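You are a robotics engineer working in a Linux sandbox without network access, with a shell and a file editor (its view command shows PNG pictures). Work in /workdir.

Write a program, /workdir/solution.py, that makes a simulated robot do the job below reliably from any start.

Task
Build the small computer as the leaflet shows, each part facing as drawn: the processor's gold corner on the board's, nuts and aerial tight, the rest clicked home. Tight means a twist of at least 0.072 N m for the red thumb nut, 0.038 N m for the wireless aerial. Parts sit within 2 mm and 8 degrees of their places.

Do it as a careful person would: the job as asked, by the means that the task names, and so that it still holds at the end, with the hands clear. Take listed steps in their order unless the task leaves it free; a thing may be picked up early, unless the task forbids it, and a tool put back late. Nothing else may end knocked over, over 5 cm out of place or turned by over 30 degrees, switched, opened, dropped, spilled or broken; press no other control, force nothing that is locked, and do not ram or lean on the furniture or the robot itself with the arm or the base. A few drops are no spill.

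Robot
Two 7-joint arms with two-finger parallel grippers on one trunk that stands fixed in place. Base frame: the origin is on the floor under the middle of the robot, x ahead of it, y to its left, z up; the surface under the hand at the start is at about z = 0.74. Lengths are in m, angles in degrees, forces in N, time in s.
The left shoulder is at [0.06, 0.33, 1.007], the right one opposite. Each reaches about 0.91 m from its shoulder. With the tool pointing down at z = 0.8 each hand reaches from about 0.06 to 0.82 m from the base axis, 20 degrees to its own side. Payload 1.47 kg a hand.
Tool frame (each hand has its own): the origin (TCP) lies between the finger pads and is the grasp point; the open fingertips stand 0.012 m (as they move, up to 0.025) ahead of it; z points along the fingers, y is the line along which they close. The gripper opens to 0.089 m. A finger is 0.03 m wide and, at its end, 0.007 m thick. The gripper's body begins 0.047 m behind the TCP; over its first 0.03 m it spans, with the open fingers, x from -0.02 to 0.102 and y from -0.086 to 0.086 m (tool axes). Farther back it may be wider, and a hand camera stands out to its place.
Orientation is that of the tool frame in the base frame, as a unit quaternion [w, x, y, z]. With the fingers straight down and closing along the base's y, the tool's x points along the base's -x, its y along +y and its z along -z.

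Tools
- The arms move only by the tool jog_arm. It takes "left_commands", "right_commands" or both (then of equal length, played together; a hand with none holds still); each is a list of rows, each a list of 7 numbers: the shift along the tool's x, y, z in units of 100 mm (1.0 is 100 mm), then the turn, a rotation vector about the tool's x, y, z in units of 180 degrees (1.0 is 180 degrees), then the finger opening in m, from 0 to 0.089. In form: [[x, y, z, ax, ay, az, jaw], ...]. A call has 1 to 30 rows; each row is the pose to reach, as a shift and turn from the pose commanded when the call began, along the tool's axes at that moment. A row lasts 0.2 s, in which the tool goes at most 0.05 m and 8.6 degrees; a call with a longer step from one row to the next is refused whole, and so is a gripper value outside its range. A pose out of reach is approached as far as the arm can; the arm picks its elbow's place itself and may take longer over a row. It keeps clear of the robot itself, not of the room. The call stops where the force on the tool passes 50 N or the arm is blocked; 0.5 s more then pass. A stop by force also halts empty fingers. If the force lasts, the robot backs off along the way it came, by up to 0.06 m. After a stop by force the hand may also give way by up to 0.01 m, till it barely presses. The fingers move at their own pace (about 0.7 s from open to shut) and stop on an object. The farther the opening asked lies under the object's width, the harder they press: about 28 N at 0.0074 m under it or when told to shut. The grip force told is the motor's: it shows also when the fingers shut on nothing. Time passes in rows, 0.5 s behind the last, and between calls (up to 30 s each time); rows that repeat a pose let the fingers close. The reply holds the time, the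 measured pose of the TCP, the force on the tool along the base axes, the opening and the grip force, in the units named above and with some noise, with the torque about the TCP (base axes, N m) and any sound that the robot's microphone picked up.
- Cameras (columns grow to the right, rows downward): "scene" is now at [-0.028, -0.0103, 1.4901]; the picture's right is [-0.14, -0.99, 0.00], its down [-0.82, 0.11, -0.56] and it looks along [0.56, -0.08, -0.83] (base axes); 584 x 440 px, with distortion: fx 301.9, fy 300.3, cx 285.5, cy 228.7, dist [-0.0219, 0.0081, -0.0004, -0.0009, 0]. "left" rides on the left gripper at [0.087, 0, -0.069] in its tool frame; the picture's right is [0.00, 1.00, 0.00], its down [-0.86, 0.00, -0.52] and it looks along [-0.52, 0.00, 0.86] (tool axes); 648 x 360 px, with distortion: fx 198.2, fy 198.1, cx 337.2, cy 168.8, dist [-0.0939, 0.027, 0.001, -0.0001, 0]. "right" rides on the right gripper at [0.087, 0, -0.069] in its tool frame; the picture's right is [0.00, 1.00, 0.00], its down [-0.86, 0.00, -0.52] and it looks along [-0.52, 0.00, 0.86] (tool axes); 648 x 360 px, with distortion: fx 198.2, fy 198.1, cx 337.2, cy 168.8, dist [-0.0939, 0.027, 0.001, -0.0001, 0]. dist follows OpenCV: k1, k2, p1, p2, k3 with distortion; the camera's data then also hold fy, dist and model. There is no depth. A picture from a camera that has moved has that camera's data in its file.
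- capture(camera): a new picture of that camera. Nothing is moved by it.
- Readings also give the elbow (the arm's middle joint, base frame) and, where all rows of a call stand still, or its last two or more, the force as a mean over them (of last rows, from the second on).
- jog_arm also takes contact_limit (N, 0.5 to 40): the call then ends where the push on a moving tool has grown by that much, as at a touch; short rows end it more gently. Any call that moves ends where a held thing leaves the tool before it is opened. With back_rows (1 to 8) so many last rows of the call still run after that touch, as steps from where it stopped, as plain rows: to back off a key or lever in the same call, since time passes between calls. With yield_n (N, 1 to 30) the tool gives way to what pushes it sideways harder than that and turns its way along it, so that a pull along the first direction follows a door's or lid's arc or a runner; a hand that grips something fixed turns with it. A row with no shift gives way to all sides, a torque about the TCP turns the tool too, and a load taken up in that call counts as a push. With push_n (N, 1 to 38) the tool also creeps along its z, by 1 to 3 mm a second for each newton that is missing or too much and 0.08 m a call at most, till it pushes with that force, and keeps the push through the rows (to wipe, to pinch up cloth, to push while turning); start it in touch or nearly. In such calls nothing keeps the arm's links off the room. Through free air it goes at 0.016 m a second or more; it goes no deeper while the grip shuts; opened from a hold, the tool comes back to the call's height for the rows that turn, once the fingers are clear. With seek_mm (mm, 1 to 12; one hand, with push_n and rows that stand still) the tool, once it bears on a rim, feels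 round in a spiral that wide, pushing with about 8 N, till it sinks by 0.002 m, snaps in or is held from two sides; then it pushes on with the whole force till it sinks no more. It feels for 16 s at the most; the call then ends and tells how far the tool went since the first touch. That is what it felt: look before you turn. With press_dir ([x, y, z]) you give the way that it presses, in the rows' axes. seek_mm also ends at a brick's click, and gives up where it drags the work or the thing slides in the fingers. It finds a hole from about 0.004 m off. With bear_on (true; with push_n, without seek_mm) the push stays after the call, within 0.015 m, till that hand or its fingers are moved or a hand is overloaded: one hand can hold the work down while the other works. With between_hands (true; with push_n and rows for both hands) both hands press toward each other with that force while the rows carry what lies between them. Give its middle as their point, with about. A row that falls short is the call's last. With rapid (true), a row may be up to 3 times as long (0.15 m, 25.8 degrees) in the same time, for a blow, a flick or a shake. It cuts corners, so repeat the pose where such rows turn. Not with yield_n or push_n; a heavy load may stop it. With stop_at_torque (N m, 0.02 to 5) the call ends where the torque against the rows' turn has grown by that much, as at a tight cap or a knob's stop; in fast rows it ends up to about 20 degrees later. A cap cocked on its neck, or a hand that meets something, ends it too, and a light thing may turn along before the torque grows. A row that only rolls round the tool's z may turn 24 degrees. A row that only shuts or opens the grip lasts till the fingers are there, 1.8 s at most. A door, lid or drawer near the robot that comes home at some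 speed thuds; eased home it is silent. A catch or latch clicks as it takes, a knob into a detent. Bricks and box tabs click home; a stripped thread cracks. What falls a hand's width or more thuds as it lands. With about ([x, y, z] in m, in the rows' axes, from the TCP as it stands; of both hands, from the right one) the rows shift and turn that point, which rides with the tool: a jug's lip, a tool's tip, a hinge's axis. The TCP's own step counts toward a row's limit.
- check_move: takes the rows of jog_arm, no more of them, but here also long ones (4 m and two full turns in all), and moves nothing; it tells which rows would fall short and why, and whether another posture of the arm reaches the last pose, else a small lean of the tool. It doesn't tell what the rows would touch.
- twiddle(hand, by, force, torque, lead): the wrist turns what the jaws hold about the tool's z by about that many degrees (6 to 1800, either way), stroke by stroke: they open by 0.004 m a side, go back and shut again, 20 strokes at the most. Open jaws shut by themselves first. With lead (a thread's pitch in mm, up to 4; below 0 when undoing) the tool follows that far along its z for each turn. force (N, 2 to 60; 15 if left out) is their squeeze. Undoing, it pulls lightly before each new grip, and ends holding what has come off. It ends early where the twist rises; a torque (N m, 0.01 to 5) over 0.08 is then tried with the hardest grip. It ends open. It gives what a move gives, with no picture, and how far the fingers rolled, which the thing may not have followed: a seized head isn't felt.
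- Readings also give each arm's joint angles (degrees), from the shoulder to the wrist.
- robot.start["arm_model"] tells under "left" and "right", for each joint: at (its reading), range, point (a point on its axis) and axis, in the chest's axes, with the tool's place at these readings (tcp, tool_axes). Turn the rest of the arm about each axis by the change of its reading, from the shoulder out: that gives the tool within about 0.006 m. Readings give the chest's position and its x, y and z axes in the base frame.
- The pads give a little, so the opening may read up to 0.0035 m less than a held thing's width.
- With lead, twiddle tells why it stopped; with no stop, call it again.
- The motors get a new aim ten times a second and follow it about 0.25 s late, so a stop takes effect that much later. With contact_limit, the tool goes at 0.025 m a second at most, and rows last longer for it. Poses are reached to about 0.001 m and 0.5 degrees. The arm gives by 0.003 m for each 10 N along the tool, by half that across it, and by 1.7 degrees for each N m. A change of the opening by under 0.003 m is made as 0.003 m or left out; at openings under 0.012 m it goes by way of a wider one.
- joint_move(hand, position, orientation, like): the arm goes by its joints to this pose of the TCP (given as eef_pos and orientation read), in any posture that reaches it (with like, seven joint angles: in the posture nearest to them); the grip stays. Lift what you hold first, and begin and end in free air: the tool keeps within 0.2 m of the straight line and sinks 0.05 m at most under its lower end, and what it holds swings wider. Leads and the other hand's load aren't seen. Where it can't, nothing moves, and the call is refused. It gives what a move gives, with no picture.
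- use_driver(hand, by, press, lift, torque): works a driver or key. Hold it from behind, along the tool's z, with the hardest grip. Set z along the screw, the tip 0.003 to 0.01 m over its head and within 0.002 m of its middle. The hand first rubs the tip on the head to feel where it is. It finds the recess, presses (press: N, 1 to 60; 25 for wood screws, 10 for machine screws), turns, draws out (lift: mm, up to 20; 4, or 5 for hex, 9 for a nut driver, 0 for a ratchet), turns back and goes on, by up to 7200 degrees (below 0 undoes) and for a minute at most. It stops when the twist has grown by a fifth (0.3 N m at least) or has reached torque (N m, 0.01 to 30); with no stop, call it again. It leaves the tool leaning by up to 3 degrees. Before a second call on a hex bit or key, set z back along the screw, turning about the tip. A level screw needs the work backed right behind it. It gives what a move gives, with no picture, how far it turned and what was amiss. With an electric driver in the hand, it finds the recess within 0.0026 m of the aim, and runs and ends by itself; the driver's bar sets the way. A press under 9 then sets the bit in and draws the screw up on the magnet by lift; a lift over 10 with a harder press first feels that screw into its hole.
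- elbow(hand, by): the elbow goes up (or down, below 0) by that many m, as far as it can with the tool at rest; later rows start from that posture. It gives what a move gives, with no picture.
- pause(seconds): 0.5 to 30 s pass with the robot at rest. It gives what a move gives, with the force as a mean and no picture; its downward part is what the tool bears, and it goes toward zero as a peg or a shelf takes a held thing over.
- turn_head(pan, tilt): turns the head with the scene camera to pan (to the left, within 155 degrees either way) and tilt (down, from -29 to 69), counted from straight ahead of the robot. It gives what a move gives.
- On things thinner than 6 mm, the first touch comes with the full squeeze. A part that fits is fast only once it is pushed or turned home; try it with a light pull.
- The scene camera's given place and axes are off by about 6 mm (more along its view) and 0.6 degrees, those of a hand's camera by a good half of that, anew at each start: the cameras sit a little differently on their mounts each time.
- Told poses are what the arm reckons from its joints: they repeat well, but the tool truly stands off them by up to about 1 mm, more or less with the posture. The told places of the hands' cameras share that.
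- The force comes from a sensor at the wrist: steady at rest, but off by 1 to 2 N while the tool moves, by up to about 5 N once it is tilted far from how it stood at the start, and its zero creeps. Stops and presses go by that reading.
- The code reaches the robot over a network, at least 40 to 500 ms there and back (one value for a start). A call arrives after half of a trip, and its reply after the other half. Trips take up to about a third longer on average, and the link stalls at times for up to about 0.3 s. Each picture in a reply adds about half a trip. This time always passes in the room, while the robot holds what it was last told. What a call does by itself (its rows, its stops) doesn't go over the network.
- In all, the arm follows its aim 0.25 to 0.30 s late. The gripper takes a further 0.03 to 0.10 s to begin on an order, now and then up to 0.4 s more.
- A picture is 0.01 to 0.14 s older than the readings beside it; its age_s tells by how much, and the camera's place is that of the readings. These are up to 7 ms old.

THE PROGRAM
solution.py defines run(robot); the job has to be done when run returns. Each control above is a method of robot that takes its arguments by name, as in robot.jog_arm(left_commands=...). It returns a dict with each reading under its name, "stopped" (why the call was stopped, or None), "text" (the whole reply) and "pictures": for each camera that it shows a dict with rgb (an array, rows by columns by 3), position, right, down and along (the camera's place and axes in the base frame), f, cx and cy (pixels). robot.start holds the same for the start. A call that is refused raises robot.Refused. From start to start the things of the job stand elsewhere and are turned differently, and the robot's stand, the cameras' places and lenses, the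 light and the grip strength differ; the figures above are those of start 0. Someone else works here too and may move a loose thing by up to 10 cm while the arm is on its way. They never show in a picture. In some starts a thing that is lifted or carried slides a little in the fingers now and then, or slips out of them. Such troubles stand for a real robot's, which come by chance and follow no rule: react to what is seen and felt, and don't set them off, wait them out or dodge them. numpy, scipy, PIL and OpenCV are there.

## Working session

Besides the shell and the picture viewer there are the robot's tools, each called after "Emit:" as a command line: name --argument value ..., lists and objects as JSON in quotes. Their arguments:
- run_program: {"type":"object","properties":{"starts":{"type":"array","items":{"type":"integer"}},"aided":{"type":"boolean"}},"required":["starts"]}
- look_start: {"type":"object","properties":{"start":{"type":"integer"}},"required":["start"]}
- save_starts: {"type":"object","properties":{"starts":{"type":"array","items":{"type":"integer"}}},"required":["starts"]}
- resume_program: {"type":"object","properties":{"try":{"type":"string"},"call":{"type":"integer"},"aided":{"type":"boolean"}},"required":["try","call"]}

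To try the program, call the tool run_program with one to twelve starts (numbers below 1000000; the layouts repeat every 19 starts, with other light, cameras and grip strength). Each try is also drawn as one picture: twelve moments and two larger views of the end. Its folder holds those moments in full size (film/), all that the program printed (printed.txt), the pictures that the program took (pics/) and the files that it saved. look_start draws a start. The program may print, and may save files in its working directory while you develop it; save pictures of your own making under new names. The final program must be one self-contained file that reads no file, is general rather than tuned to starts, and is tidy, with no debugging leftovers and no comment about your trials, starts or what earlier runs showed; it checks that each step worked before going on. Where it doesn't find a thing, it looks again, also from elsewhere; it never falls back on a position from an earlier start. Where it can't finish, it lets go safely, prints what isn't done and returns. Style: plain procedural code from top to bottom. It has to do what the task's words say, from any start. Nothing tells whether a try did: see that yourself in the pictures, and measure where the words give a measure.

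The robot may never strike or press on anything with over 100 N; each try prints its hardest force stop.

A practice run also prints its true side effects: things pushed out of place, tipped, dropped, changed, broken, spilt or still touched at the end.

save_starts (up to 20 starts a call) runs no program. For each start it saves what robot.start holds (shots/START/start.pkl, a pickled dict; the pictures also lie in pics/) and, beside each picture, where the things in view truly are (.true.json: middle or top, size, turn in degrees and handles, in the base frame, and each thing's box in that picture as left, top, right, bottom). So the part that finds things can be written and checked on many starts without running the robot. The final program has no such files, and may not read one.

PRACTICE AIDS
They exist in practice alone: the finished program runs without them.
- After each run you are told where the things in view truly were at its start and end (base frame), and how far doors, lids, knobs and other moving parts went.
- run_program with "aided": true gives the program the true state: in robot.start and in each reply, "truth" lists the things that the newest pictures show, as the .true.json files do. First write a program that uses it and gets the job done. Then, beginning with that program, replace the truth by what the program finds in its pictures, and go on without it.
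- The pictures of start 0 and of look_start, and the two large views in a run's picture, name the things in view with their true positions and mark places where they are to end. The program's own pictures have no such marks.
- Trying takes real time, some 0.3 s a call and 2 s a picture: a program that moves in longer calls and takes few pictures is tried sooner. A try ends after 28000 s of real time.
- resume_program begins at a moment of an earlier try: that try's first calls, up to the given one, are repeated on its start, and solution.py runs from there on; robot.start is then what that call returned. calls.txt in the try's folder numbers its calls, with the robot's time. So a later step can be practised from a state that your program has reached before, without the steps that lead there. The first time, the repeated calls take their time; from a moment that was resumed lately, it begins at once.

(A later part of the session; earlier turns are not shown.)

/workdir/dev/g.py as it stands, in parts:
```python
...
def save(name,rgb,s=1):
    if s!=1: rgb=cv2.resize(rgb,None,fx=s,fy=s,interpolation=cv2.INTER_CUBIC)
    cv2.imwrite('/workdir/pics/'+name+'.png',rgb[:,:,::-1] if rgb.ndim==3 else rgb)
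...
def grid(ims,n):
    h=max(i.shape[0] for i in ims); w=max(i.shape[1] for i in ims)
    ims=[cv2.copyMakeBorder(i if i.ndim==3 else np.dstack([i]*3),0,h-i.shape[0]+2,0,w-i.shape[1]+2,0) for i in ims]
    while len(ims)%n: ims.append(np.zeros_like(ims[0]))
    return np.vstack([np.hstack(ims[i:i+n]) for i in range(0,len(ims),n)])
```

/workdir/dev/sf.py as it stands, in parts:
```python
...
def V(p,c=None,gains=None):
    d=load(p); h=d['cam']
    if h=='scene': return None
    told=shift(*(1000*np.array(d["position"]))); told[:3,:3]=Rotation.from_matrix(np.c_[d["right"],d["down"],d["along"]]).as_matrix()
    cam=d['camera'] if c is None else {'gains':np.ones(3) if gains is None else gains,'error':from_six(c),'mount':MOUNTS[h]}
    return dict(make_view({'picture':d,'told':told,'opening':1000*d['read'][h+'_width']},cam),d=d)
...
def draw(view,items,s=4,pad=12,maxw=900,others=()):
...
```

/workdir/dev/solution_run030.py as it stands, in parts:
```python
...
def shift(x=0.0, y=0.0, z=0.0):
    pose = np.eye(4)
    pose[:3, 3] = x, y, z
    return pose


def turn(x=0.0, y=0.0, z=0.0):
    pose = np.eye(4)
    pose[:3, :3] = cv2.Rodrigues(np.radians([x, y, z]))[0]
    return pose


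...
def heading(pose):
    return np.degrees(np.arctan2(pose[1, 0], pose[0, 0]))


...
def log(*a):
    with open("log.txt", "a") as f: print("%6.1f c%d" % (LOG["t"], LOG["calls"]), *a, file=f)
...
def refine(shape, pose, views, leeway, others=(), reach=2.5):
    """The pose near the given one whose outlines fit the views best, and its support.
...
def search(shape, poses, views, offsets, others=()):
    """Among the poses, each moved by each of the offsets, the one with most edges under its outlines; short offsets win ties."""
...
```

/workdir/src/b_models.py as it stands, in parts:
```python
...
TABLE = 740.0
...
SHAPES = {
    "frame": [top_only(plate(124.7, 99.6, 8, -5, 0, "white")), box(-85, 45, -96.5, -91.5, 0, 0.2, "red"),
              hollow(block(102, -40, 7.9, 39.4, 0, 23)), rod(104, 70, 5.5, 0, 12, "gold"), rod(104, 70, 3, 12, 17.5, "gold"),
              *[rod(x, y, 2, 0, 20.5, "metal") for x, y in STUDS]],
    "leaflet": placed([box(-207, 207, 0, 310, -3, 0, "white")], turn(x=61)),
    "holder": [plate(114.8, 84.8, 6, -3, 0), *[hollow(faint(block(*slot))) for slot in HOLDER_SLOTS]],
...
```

```bash
cd /workdir/dev && export OMP_NUM_THREADS=1 && cat > hs.py <<'E'
from sf import *
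num=lambda s:np.array([float(x) for x in s.split()])
cases=[]
for f in sorted(glob.glob('/workdir/runs/03[056]*/log.txt')):
    on=False; v=None; case=None
    for l in open(f):
        if 'MARK step' in l: on='step 10 ' in l
        if not on: continue
        m=re.search(r' view (\d+)',l)
        if m: n=int(m[1])
        m=re.search(r'plan heat sink .*?\[([^]]*)\] \[([^]]*)\] fitting',l)
        if m: gz=num(m[2])[2]
        if 'fit heat sink' in l: v=n
        m=re.search(r'mv [lr] \[([^]]*)\]',l)
        if m: at=num(m[1])
        if 'closed heat sink' in l: case=[f[14:-8],v,gz,at,None]; cases.append(case)
        m=re.search(r'inspected \[([^]]*)\]',l)
        if m: case[4]=num(m[1])[0]
def start(case):
    r,n,gz,at,sl=case; v=V(glob.glob(f'/workdir/runs/{r}/snap_{n:03d}*')[0])
    T=shift(*at[:2],TABLE)@turn(z=heading(v['tool'])+(90 if gz>35 else 0))
    if sl is not None: T=shift(*(sl*v['tool'][:2,0]))@T
    return v,T
if __name__=='__main__':
    ims=[]
    for case in cases:
        if case[4] is not None and case[0][-2:] in('72','74','42'):
            v,T=start(case); ims.append(draw(v,[(SHAPES['heat sink'],T)],4)); 
            F,e=refine(SHAPES['heat sink'],T,[v],[3,3,.4,.1,.1,4],(),1.5); print(case,(F-T)[:3,3]@v['tool'][:3,:3],e)
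    save('a',grid(ims,3))
E
python3 hs.py
```

```text
['030_start42', 49, np.float64(36.67), array([ 498.5, -456.6,  776.3]), np.float64(1.67)] [-1.99 -0.17  0.28] 0.7706610409954215
['036_start72', 49, np.float64(36.67), array([ 529.9, -107. ,  776. ]), np.float64(2.24)] [-1.92  0.    0.51] 0.6987040943857623
['036_start74', 49, np.float64(36.67), array([ 264.2, -385.6,  775.9]), np.float64(2.19)] [-2.15 -0.03  0.56] 0.685539189850981
```

View /workdir/pics/a.png

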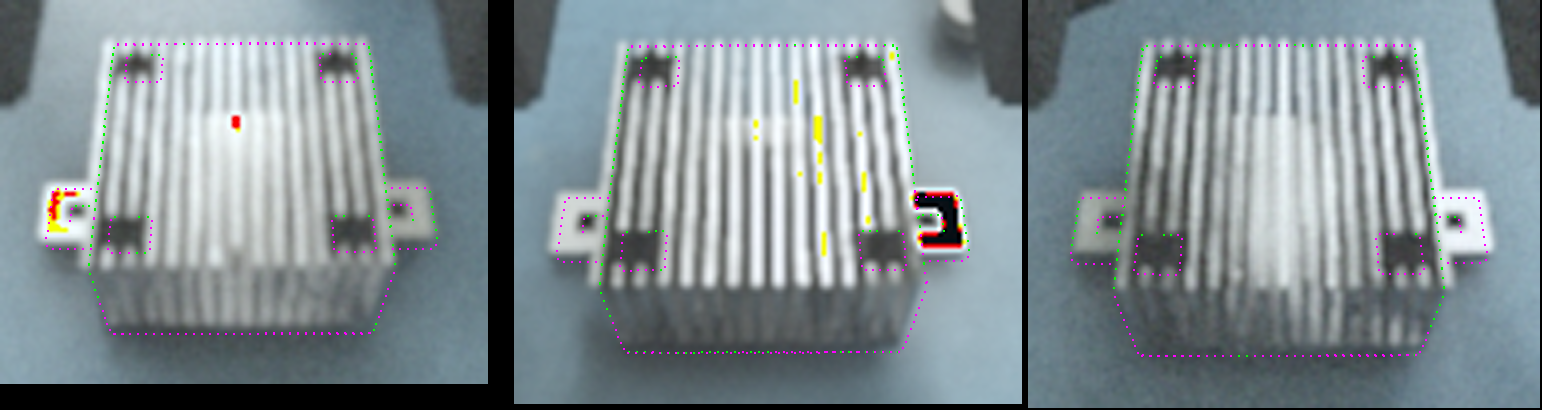

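```bash
cd /workdir; ls; wc -l src/*.py; cat src/f_world.py
```

```text
dev
pics
runs
shots
solution.py
src
start0
   188 src/a_geometry.py
   128 src/b_models.py
   223 src/c_fit.py
   267 src/d_find.py
   187 src/e_motion.py
   373 src/f_world.py
   417 src/g_pick.py
   284 src/h_job.py
  2067 total


# ---------------------------------------------------------------- going about among the things on the table

CAMERA_AND_WRIST = [box(20, 110, -17, 17, -130, -56), box(-60, 60, -60, 60, -310, -160)]


def kind_of(name):
    return name.rstrip(" 1234")


def shape_of(name):
    return SHAPES[kind_of(name)]


def things_but(job, *names):
    """The shapes and poses of all known things but the named ones."""
    return [(shape_of(name), pose) for name, pose in job["poses"].items() if name not in names]


def things_round(job, name, pose, distance=130):
    """The other things that lie near a part at a pose."""
    return [thing for thing in things_but(job, name) if clearance(shape_of(name)[:1], pose, [thing]) < distance]


def forget(job, name):
    job["last seen"][name] = middle_of(shape_of(name), job["poses"].pop(name))
    job["rides on"].pop(name, None)


def other_hand(job, hand):
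    return job["hands"][hand is job["hands"][0]]


def hand_shape(hand, opening):
    """The gripper with its camera and what it holds, in the tool's frame."""
    if hand["holds"]:
        return gripper_shape(hand["width"]) + CAMERA_AND_WRIST + placed(shape_of(hand["holds"]), hand["load"])
    return gripper_shape(opening) + gripper_shape(hand["width"]) + CAMERA_AND_WRIST


def still_holds(job, hand):
    """Notes where the hand's load is, or where it was lost."""
    name = hand["holds"]
    if name:
        job["poses"][name] = hand["pose"] @ hand["load"]
        if not is_gripping(hand):
            log("LOST", name)  # DEV
            hand["holds"] = None
            forget(job, name)
    return hand["holds"] is not None


def crossing(job, hand, goal, opening):
    """The poses over the hand and over the goal between which it can cross, as low as the things on the way allow."""
    shape, others = hand_shape(hand, opening), things_but(job, hand["holds"], other_hand(job, hand)["holds"])
    way = [hand["aim"], *line_to(hand, hand["aim"], goal, 25)]
    height = TABLE
    if length(to_six(inverse(at_height(way[0], 0)) @ at_height(goal, 0))) > 4:
        height += 50 + max(pose[2, 3] - bottom_of(shape, pose) for pose in way)
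        for pose in way:
            while height < TABLE + 400 and clearance(shape, at_height(pose, height), others) < 25:
                height += 10
    return [at_height(pose, max(height, pose[2, 3])) for pose in (way[0], goal)]


def travel(job, hand, goal, opening=WIDE_OPEN):
    """Goes up, across and down to the goal; an empty hand opens on the way. Tells whether it got there."""
    start, end = crossing(job, hand, goal, opening)
    arrived = start[2, 3] < hand["aim"][2, 3] + 1 or move(hand, start)
    if not hand["holds"]:
        hand["opening"] = min(opening, WIDE_OPEN)
    arrived = arrived and cruise(hand, end, 25 if hand["holds"] else 45)
    if length((hand["pose"] - end)[:2, 3]) < 30 and (is_gripping(hand) or not hand["holds"]):
        arrived = move(hand, goal, step=15, rest=1, contact_limit=8)
    still_holds(job, hand)
    return arrived


def twisted(hand):
    """Whether the upper arm or the forearm has rolled far from its easy posture."""
    return abs(hand["joints"][2]) > 40 or abs(hand["joints"][4]) > 220 - tilt(hand["pose"])


def park(job, hand):
    """Takes the hand out of the way and untwists its arm."""
    goal = pointing([400, 480 * hand["side"], TABLE + 290], 180 * hand["side"])
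    if length((hand["pose"] - goal)[:3, 3]) > 20:
        travel(job, hand, goal)
    off = length((hand["pose"] - goal)[:3, 3])
    if (twisted(hand) or off > 20) and off < 200 and hand["pose"][2, 3] > TABLE + 220:
        orientation = np.roll(Rotation.from_matrix(goal[:3, :3]).as_quat(), 1)
        with contextlib.suppress(hand["robot"].Refused):
            note_readings(hand, hand["robot"].joint_move(hand=hand["name"], position=(goal[:3, 3] / 1000).tolist(),
                                                         orientation=orientation.tolist(), like=EASY_POSTURE))
        log("untwisted", hand["joints"])  # DEV


def make_ready(job, hand):
    park(job, other_hand(job, hand))
    if twisted(hand) and not hand["holds"]:
        park(job, hand)


def survey(job, hand, offset):
    """Views that look nearly straight down on the hand's half of the table."""
    make_ready(job, hand)
    views = []
    for x, y in [(380, 360), (560, 360), (560, 100), (330, 100)]:
        place = [x + offset, hand["side"] * (y + 2 * offset), TABLE + 310]
        travel(job, hand, pointing(place, 90 * hand["side"]) @ turn(y=20))
        views.append(take_view(hand))
    return views


def view_from(job, hand, tool):
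    """A view from a tool pose, or from higher up and farther from the leaflet where it's tight."""
    while clearance(hand_shape(hand, WIDE_OPEN), tool, things_but(job, hand["holds"])) < 30:
        tool = shift(-7 * (tool[0, 3] > 480), 0, 7) @ tool
    travel(job, hand, tool)
    return take_view(hand)


def views_round(job, place, height):
    """Views of a place from four sides, with the nearer tool at a height over the table."""
    hand = job["hands"][int(place[1] < 0)]
    make_ready(job, hand)
    out = (place - hand["shoulder"])[:2]
    point = np.r_[hand["shoulder"][:2] + unit(out) * np.clip(length(out), 270, 640), TABLE + height]
    point[1] = np.clip(point[1], 110 - hand["table end"], hand["table end"] - 110)
    yaws = easiest_yaw(hand, point) + np.array([-135, -45, 45, 135])
    backward = wrist_angles(hand, hand["pose"])[0] > yaws.mean()
    return [view_from(job, hand, pointing(point, yaw)) for yaw in (yaws[::-1] if backward else yaws)]


# ---------------------------------------------------------------- keeping track of the things

LOOSE = ["processor", "graphics card", "fan", "heat sink", *[f"{kind} {n}" for kind in ("nut", "spacer") for n in "1234"]]
PARTS = [*LOOSE, *IN_HOLDER, "board"]

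# The merits from which a sighting is believed at once, believed when it repeats, and believed for want of a better.
SURE, LIKELY, PROBABLE = 2.2, 1.7, 1.1


def resting_poses(kind):
    rests, step, span = RESTS[kind]
    return [shift(z=TABLE) @ turn(z=yaw) @ rest for rest in rests for yaw in range(0, span, step)]


def best_fit(job, name, pose, views, span):
    """How a thing that lies within a span of a pose fits the views best, as (merit, pose)."""
    kind = kind_of(name)
    others, middle = things_round(job, name, pose), shift(*middle_of(SHAPES[kind], pose))
    shape = placed(SHAPES[kind], inverse(middle) @ pose)
    spins = kind in ROUND and not 10 < tilt(pose) < 170
    turns = [0] if spins else range(-6, 7, 3)
    propped = kind == "graphics card" or (kind in ("heat sink", "fan") and clearance(SHAPES[kind], pose, others) < 1)
    rise, lean = (3, 4) if propped and name not in job["last seen"] else (0.4, 0.1)
    found = search(shape, [middle @ turn(z=yaw) for yaw in turns], views, lattice(1, span, span, 0), others)
    found, edges = refine(shape, found, views, [3, 3, rise, lean, lean, 0.01 if spins else 4], others, 1.5)
    colours = likeness(shape, found, views, others)
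    log("fit", name, to_six(inverse(middle) @ found), "edges %.2f colours %.2f" % (edges, colours))  # DEV
    return edges + colours, found @ inverse(middle) @ pose


def nearest_views(views, pose, count):
    return sorted(views, key=lambda view: length((view["pose"] - pose)[:2, 3]))[:count]


def find_fixtures(job, views):
    """Notes the table, the leaflet, the board on its stand and the holder with its parts."""
    chart = new_chart(views, 6)
    job["table"] = table_in(chart)
    for hand in job["hands"]:
        hand["table end"] = max(hand["side"] * job["table"]["corners"][:, 1])
    feet = [pose for pose, _ in spot(chart, LOOKS["leaflet"], resting_poses("leaflet"), 40)]
    pose = search(SHAPES["leaflet"], feet, views, lattice(3, 9, 9, 0))
    job["poses"]["leaflet"], _ = refine(SHAPES["leaflet"], pose, views, [5, 5, 0.3, 1, 0.1, 2], reach=4)
    for name, riders in [("board", {"stand": np.eye(4)}), ("holder", IN_HOLDER)]:
        pose, score = spot(chart, LOOKS.get(name, SHAPES[name]), resting_poses(name))[0]
        if score > 0.5:
            _, job["poses"][name] = best_fit(job, name, pose, nearest_views(views, pose, 4), 7)
            job["poses"].update({rider: job["poses"][name] @ place for rider, place in riders.items()})


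def find_loose(job, views):
    """Notes those of the loose parts that the views show in their usual rest."""
    for kind, names in itertools.groupby(LOOSE, kind_of):
        chart, found = new_chart(views, 3, things_but(job, "holder")), []
        for pose, score in spot(chart, SHAPES[kind], resting_poses(kind), 10):
            merit, pose = best_fit(job, kind, pose, nearest_views(views, pose, 4), 5)
            if kind not in ROUND or clearance(SHAPES[kind], pose, things_but(job, "leaflet")) > -1.5:
                found.append((merit + score, pose))
        for name in names:
            merit, pose = max(found, key=first, default=(0, None))
            if merit > 1.5:
                log("spot", name, pose[:2, 3], "%.2f" % merit)  # DEV
                found = [other for other in found if length((other[1] - pose)[:2, 3]) > 12]
                job["poses"][name] = pose
        log("spot", "next", 0, "%.2f" % max(found, key=first, default=[0])[0])  # DEV
        if kind == "processor" and kind in job["poses"]:
            job["poses"]["pedestal"] = job["poses"][kind]


def calibrate(job, hand):
    """Learns how the hand's camera truly sits, from views all round the frame."""
    make_ready(job, hand)
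    middle, views = job["poses"]["frame"][:3, 3], []
    for yaw, lean, height in [(-120, 0, 120), (-60, 25, 150), (0, 0, 100), (60, 25, 150), (120, 0, 75)]:
        yaw = easiest_yaw(hand, middle) + yaw * hand["side"]
        travel(job, hand, pointing(middle + [0, 0, height], yaw) @ turn(y=lean))
        views.append(take_view(hand))
    mount = MOUNT @ from_six(np.median([to_six(inverse(view["reading"] @ MOUNT) @ view["told"]) for view in views], 0))
    error, pose, edges = camera_error(SHAPES["frame"], job["poses"]["frame"], views)
    log("calibrated", hand["name"], to_six(error), to_six(pose), edges, mount[:3, 3])  # DEV
    if edges > 0.7:
        hand["camera"].update(error=error, mount=mount)
        job["poses"]["frame"] = pose
    return edges > 0.7


def take_stock(job, offset):
    """Looks over the table, calibrates both hand cameras and notes where things are. Tells whether that worked."""
    surveys = [survey(job, hand, offset) for hand in job["hands"]]

    def best_views():
        return [make_view(view, hand["camera"]) for hand, views in zip(job["hands"], surveys) for view in views]
    for hand, views in zip(job["hands"], surveys):
        hand["camera"]["gains"] = hand["camera"]["gains"] * colour_balance(views)
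    frame, score = spot(new_chart(best_views(), 6), SHAPES["frame"], resting_poses("frame"))[0]
    log("frame", to_six(frame), score)  # DEV
    job["poses"], job["rides on"] = {"frame": frame}, dict.fromkeys(IN_HOLDER, "holder")
    if score < 0.4 or not all(calibrate(job, hand) for hand in job["hands"][::-1]):
        return False
    find_fixtures(job, best_views())
    find_loose(job, best_views())
    return "board" in job["poses"] and "holder" in job["poses"]


def group_of(job, base):
    """The frame or the holder with the parts that ride on it."""
    return [base, *[name for name, under in job["rides on"].items() if under == base]]


def shape_of_group(job, names):
    back = inverse(job["poses"][names[0]])
    return [solid for name in names for solid in placed(shape_of(name), back @ job["poses"][name])]


def carry_group(job, base, motion):
    for name in group_of(job, base):
        job["poses"][name] = motion @ job["poses"][name]


def fit_group(job, base, views):
    """Fits the frame or the holder, with what rides on it, to the views. Tells whether it is there."""
    names, pose = group_of(job, base), job["poses"][base]
    fitted = [name for name in names if base == "holder" or name in ("frame", "board")]
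    shape = shape_of_group(job, fitted)
    others = [thing for thing in things_but(job, *fitted) if clearance(shape[:1], pose, [thing]) < 150]
    level = shift(*pose[:2, 3], TABLE) @ turn(z=heading(pose)) @ RESTS[base][0][0]
    found = search(shape, [level @ turn(z=yaw) for yaw in range(-4, 5, 2)], views, lattice(1, 10, 10, 1) * [1, 1, 2], others)
    found, edges = refine(shape, found, views, [3, 3, 0.6, 0.2, 0.2, 2], others, 1.5)
    log("group", base, to_six(inverse(level) @ found), "edges %.2f" % edges)  # DEV
    if edges > 0.5:
        carry_group(job, base, found @ inverse(pose))
    return edges > 0.5


def find_group_again(job, base):
    """Looks for the frame or the holder round its noted place. Tells whether it was found."""
    pose = job["poses"][base]
    views = views_round(job, pose[:3, 3], 200)
    if fit_group(job, base, views):
        return True
    chart = new_chart(views, 6, middle=pose[:2, 3], span=(300, 300))
    motion = spot(chart, shape_of_group(job, group_of(job, base)), resting_poses(base))[0][0] @ inverse(pose)
    carry_group(job, base, motion)
    if fit_group(job, base, views):
        return True
    carry_group(job, base, inverse(motion))
    return False


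def sightings(job, name, views, place, spans):
    """Where the views may show a part within each span round a place, as (merit, pose), best first."""
    rng, others, centring = job["chance"], things_but(job), shift(*-middle_of(shape_of(name)))
    known = [job["table"], *[dict(solid, material="any") if thing == "leaflet" else solid
                             for thing, pose in job["poses"].items() for solid in placed(shape_of(thing), pose)]]
    views, found = [with_evidence(view, known) for view in views], []
    for span in spans:
        spots = rng.uniform([-span, -span, 0], [span, span, 1], (100000 + span ** 2, 3))
        spots = np.c_[spots[:, :2] + place[:2], TABLE + 110 * spots[:, 2] ** 1.5]
        for _, pose in found if span > 100 else ():
            spots = spots[length(spots - middle_of(shape_of(name), pose)) > 40]
        merit, pose = hunt(placed(shape_of(name), centring), views, spots, others, rng)
        log("sighted", name, span, "%.2f" % merit, pose[:3, 3], "tilt %.0f" % tilt(pose))  # DEV
        found.append((merit, pose @ centring))
        if merit > SURE:
            break
    return sorted(found, key=first, reverse=True)


def look_closely(job, name, place):
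    """The best sighting of a part near a place, from views that keep clear of it however it stands."""
    height = 45 + (50 if name == "board" else np.ptp(corners_of(shape_of(name)), axis=0).max())
    for _ in range(2):
        merit, pose = sightings(job, name, views_round(job, place, height), place, (25, 50, 100))[0]
        if merit < PROBABLE or length((middle_of(shape_of(name), pose) - place)[:2]) < 30:
            break
        place = middle_of(shape_of(name), pose)
    return merit, pose


def places_to_look(job, name):
    """Where a part may be: where it was last seen, then what wide views show round there, then anywhere."""
    if name in job["last seen"]:
        place = job["last seen"][name]
        yield place
        for merit, pose in sightings(job, name, views_round(job, place, 200), place, (130, 250, 250)):
            if merit > PROBABLE:
                yield middle_of(shape_of(name), pose)
    views = [view for hand in job["hands"] for view in survey(job, hand, job["chance"].uniform(-20, 30))]
    for merit, pose in sightings(job, name, views, job["table"]["middle"], (650, 650, 650)):
        if merit > PROBABLE:
            yield middle_of(shape_of(name), pose)


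def settled(name, pose):
    """A sighted pose, with a spacer's ends swapped if need be, set level on the table where it nearly is."""
    shape = shape_of(name)
    middle = shift(*middle_of(shape))
    if kind_of(name) == "spacer" and tilt(pose) > 90:
        pose = pose @ middle @ turn(x=180) @ inverse(middle)
    if tilt(pose) < 3 and bottom_of(shape, pose) < TABLE + 1.5:
        pose = shift(*middle_of(shape, pose)) @ turn(z=heading(pose)) @ inverse(middle)
    gap = bottom_of(shape, pose) - TABLE
    return shift(z=-gap) @ pose if gap < 1.5 else pose


def in_its_slot(job, name, pose):
    """Whether a part sighted at a pose has fallen back into its slot of the holder."""
    if name not in IN_HOLDER:
        return False
    off = inverse(job["poses"]["holder"] @ IN_HOLDER[name]) @ pose
    upright = tilt(off) < 2 if name == "aerial" else tilt(off) < 15 and abs(heading(off)) < 7
    return upright and length(middle_of(shape_of(name), off) - middle_of(shape_of(name))) < 4


def note_found(job, name, pose):
    if in_its_slot(job, name, pose):
        job["poses"][name], job["rides on"][name] = job["poses"]["holder"] @ IN_HOLDER[name], "holder"
        job["last seen"].pop(name, None)
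    else:
        job["poses"][name], job["last seen"][name] = settled(name, pose), middle_of(shape_of(name), pose)


def look_again(job, name):
    """Looks for a part whose place isn't known. Tells whether it was found."""
    found, spots = [(PROBABLE, None)], []
    for place in places_to_look(job, name):
        merit, pose = look_closely(job, name, place)
        merit += in_its_slot(job, name, pose)
        found.append((merit, pose))
        middle = middle_of(shape_of(name), pose)
        if merit > SURE or (merit > LIKELY and any(length(middle - other) < 3 for other in spots)):
            break
        if merit > LIKELY:
            spots.append(middle)
    _, pose = max(found, key=first)
    if pose is not None:
        note_found(job, name, pose)
    return pose is not None
```

```bash
cd /workdir; cat src/e_motion.py
```

```text
# ---------------------------------------------------------------- moving the arms

DOWN = turn(y=180)
WIDE_OPEN = 89.0
EASY_POSTURE = [-35, -37, 0, 134, 0, 83, -35]
GIVE = np.array([0.15, 0.15, 0.3])
MOUNT = shift(87, 0, -69) @ turn(y=-31.17) @ turn(z=90)
UPPER_ARM, FOREARM, WRIST_OFFSET, WRIST_BEHIND = 298, 351, 76, 247


def new_hand(robot, name):
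    side = 1 if name == "left" else -1
    hand = {"robot": robot, "name": name, "side": side, "shoulder": np.array([60, 330 * side, 1007]),
            "table end": 600, "clicks": 0, "opening": WIDE_OPEN, "holds": None,
            "camera": {"mount": MOUNT, "error": np.eye(4), "gains": np.ones(3)}}
    note_readings(hand, robot.start)
    return hand


def note_readings(hand, reply):
    name = hand["name"]
    hand["pose"] = shift(*(1000 * np.array(reply[name + "_eef_pos"])))
    hand["pose"][:3, :3] = Rotation.from_quat(np.roll(reply[name + "_orientation"], -1)).as_matrix()
    hand["width"], hand["joints"] = 1000 * reply[name + "_width"], reply[name + "_joint angles"]
    hand["elbow"] = 1000 * np.array(reply[name + "_elbow"]) - hand["shoulder"]
    hand["force"] = np.array(reply[name + "_force"]) @ hand["pose"][:3, :3]
    hand["torque"] = np.array(reply[name + "_wrist_torque"]) @ hand["pose"][:3, :3]
    hand["aim"] = hand["pose"] @ shift(*(-GIVE * hand["force"]))
    hand["clicks"] += any(sound in str(reply.get("heard")) for sound in ("snap", "click"))
    hand["reply"] = reply  # DEV


def pointing(position, yaw, lean=(0.0, 0.0)):
    """The tool pointing down, turned about the vertical and then leant about a level axis."""
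    return shift(*position) @ turn(*lean) @ turn(z=yaw) @ DOWN


def arm_at(hand, pose):
    """At a tool pose with the elbow up: the wrist's distance from the shoulder, its roll, and how far ahead the elbow is."""
    back, elbow = apply(pose, [0, 0, -WRIST_BEHIND]) - hand["shoulder"], np.array([0, 0, UPPER_ARM])
    for _ in range(2):
        offset = square_to(elbow - back, pose[:3, 2])
        wrist = back + WRIST_OFFSET * offset
        stretch = length(wrist)
        along = np.clip((stretch ** 2 + UPPER_ARM ** 2 - FOREARM ** 2) / (2 * stretch), -UPPER_ARM, UPPER_ARM)
        elbow = along * wrist / stretch + np.sqrt(UPPER_ARM ** 2 - along ** 2) * square_to([0, 0, 1], wrist / stretch)
    return stretch, np.degrees(np.arctan2(-offset @ pose[:3, 1], -offset @ pose[:3, 0])), elbow[0]


def easiest_yaw(hand, position):
    """The yaw at which the wrist of a hand that points down is in the middle of its range."""
    x, y = position[:2] - hand["shoulder"][:2]
    return np.degrees(np.arctan2(y, x)) + 180 * hand["side"]


def wrist_angles(hand, pose):
    """The yaw, within the wrist's range, and the lean of a tool pose."""
    lean = unit(np.cross([0, 0, -1], pose[:3, 2])) * (180 - tilt(pose))
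    near = easiest_yaw(hand, apply(pose, [0, 0, -WRIST_BEHIND])) + arm_at(hand, pose)[1]
    return np.r_[near + wrap(heading(turn(*-lean) @ pose @ DOWN) - near), lean[:2]]


def line_to(hand, start, goal, step):
    """Poses for one row each along a straight line, slower at both ends."""
    begin, end = (np.r_[pose[:3, 3], wrist_angles(hand, pose)] for pose in (start, goal))
    way = end - begin
    count = int(np.ceil(max(length(way[:3]) / step, length(way[3:]) / 7.5, 0.1)))
    shares = [1.0] if count < 2 else np.r_[np.arange(0.5, count), count] / count
    line = [pointing(at[:3], at[3], at[4:]) for at in begin + np.outer(shares, way)]
    return [at for before, pose in zip([start, *line], line) for at in halved_if_long(before, pose)]


def halved_if_long(start, goal):
    way = to_six(inverse(start) @ goal)
    return [start @ from_six(way / 2), goal] if length(way[3:]) > 8 else [goal]


def rows_for(hand, path):
    """Tool poses as the argument of a call. Rows count from the pose last aimed at, and turn on past half a turn."""
    steps = np.array([to_six(inverse(hand["aim"]) @ pose) / np.repeat([100, 180], 3) for pose in path])
    for before, step in zip(steps, steps[1:]):
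        if length(step[3:] - before[3:]) > 1:
            step[3:] -= 2 * unit(step[3:])
    return {hand["name"] + "_commands": [[*step, hand["opening"] / 1000] for step in steps.tolist()]}


def reaches(hand, *goals):
    """Whether the arm, going through the goals from where it is, can reach the last."""
    path = []
    for start, goal in zip((hand["aim"], *goals), goals):
        line = line_to(hand, start, goal, 45)
        path += line[::-1 - len(line) * len(goals) // 28][::-1]
    try:
        reply = hand["robot"].check_move(**rows_for(hand, path))
    except hand["robot"].Refused:
        return False
    log("check", reply["text"]) if "every row" not in reply["text"] else 0  # DEV
    return f" {len(path)} (" not in reply.get(hand["name"] + " hand would fall short", "")


def play(hand, path, **options):
    """Runs tool poses as rows. Gives the reason why they were stopped, if any."""
    for row in range(0, len(path), 22):
        part, before = path[row:row + 22], hand["pose"]
        try:
            reply = hand["robot"].jog_arm(**rows_for(hand, part), **options)
        except hand["robot"].Refused:
            log("REFUSED")  # DEV
            return "refused"
        note_readings(hand, reply)
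        log_move(hand, part[-1], options, reply)  # DEV
        miss = to_six(inverse(hand["aim"]) @ part[-1])
        faith = 0.7 if length(to_six(inverse(before) @ hand["pose"])) > 2 else 1
        hand["aim"] = hand["aim"] @ from_six(faith * miss * (abs(miss) < np.repeat([1.5, 0.8], 3)))
        if reply["stopped"] or (length(miss) > 4 and "push_n" not in options):
            return reply["stopped"] or "fell short"
    return ""


def move(hand, *goals, step=45.0, rest=0, **options):
    """Moves through the goals in straight lines and stays for a number of rows. Tells whether nothing stopped it."""
    path = []
    for start, goal in zip((hand["aim"], *goals), goals):
        path += line_to(hand, start, goal, step)
    stopped = play(hand, path + path[-1:] * rest, **options)
    if "left the tool" in stopped:
        set_opening(hand, hand["opening"])
        if not hand["holds"] or is_gripping(hand):
            return move(hand, *goals, step=step, rest=rest, **options)
    return not stopped


def unwind(hand):
    """Turns the wrist half way back to the middle of its range."""
    play(hand, [hand["aim"] @ turn(z=hand["side"] * hand["joints"][6] * row / 8) for row in (1, 2, 3, 4)])


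def keep_elbow_up(hand):
    """Raises an elbow that has swung aside, for a wall with shelves stands close beside the robot."""
    x, y = unit((apply(hand["pose"], [0, 0, -WRIST_BEHIND]) - hand["shoulder"])[:2])
    if not -100 < hand["side"] * hand["elbow"] @ [-y, x, 0] < 50:
        before = hand["pose"], hand["elbow"], hand["joints"]  # DEV
        with contextlib.suppress(hand["robot"].Refused):
            note_readings(hand, hand["robot"].elbow(hand=hand["name"], by=0.3))
        log("  elbow", hand["name"][0], to_six(inverse(before[0]) @ hand["pose"]), before[1] @ [-y, x, 0] // 1, hand["elbow"] @ [-y, x, 0] // 1, before[2], hand["joints"], hand["reply"]["stopped"])  # DEV


def cruise(hand, goal, step):
    """Moves a long way through free air in short legs, minding the elbow. Tells whether nothing stopped it."""
    line = line_to(hand, hand["aim"], goal, 15)
    for leg in np.array_split(line, 1 + len(line) // 14):
        if not move(hand, leg[-1], step=step):
            return False
        keep_elbow_up(hand)
    return True


def set_opening(hand, opening):
    hand["opening"] = float(np.clip(opening, 0, WIDE_OPEN))
    play(hand, [hand["aim"]] * 2)


def is_gripping(hand):
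    return hand["width"] > hand["opening"] + 0.9


def push(hand, force):
    """Pushes along the tool for a second."""
    play(hand, [hand["aim"] @ shift(*(GIVE * hand["force"])[:2])] * 5, push_n=force)


def relax(hand):
    """Gives way till the tool hardly presses on anything."""
    for _ in range(3):
        if length(hand["force"]) > 4:
            move(hand, hand["pose"], step=5, rest=1)


def take_view(hand):
    picture = hand["robot"].capture(camera=hand["name"])["pictures"][hand["name"]]
    log_view(hand, picture)  # DEV
    told = shift(*(1000 * np.array(picture["position"])))
    told[:3, :3] = Rotation.from_matrix(np.c_[picture["right"], picture["down"], picture["along"]]).as_matrix()
    return make_view({"picture": picture, "told": told, "reading": hand["pose"], "opening": hand["width"]},
                     hand["camera"])
```

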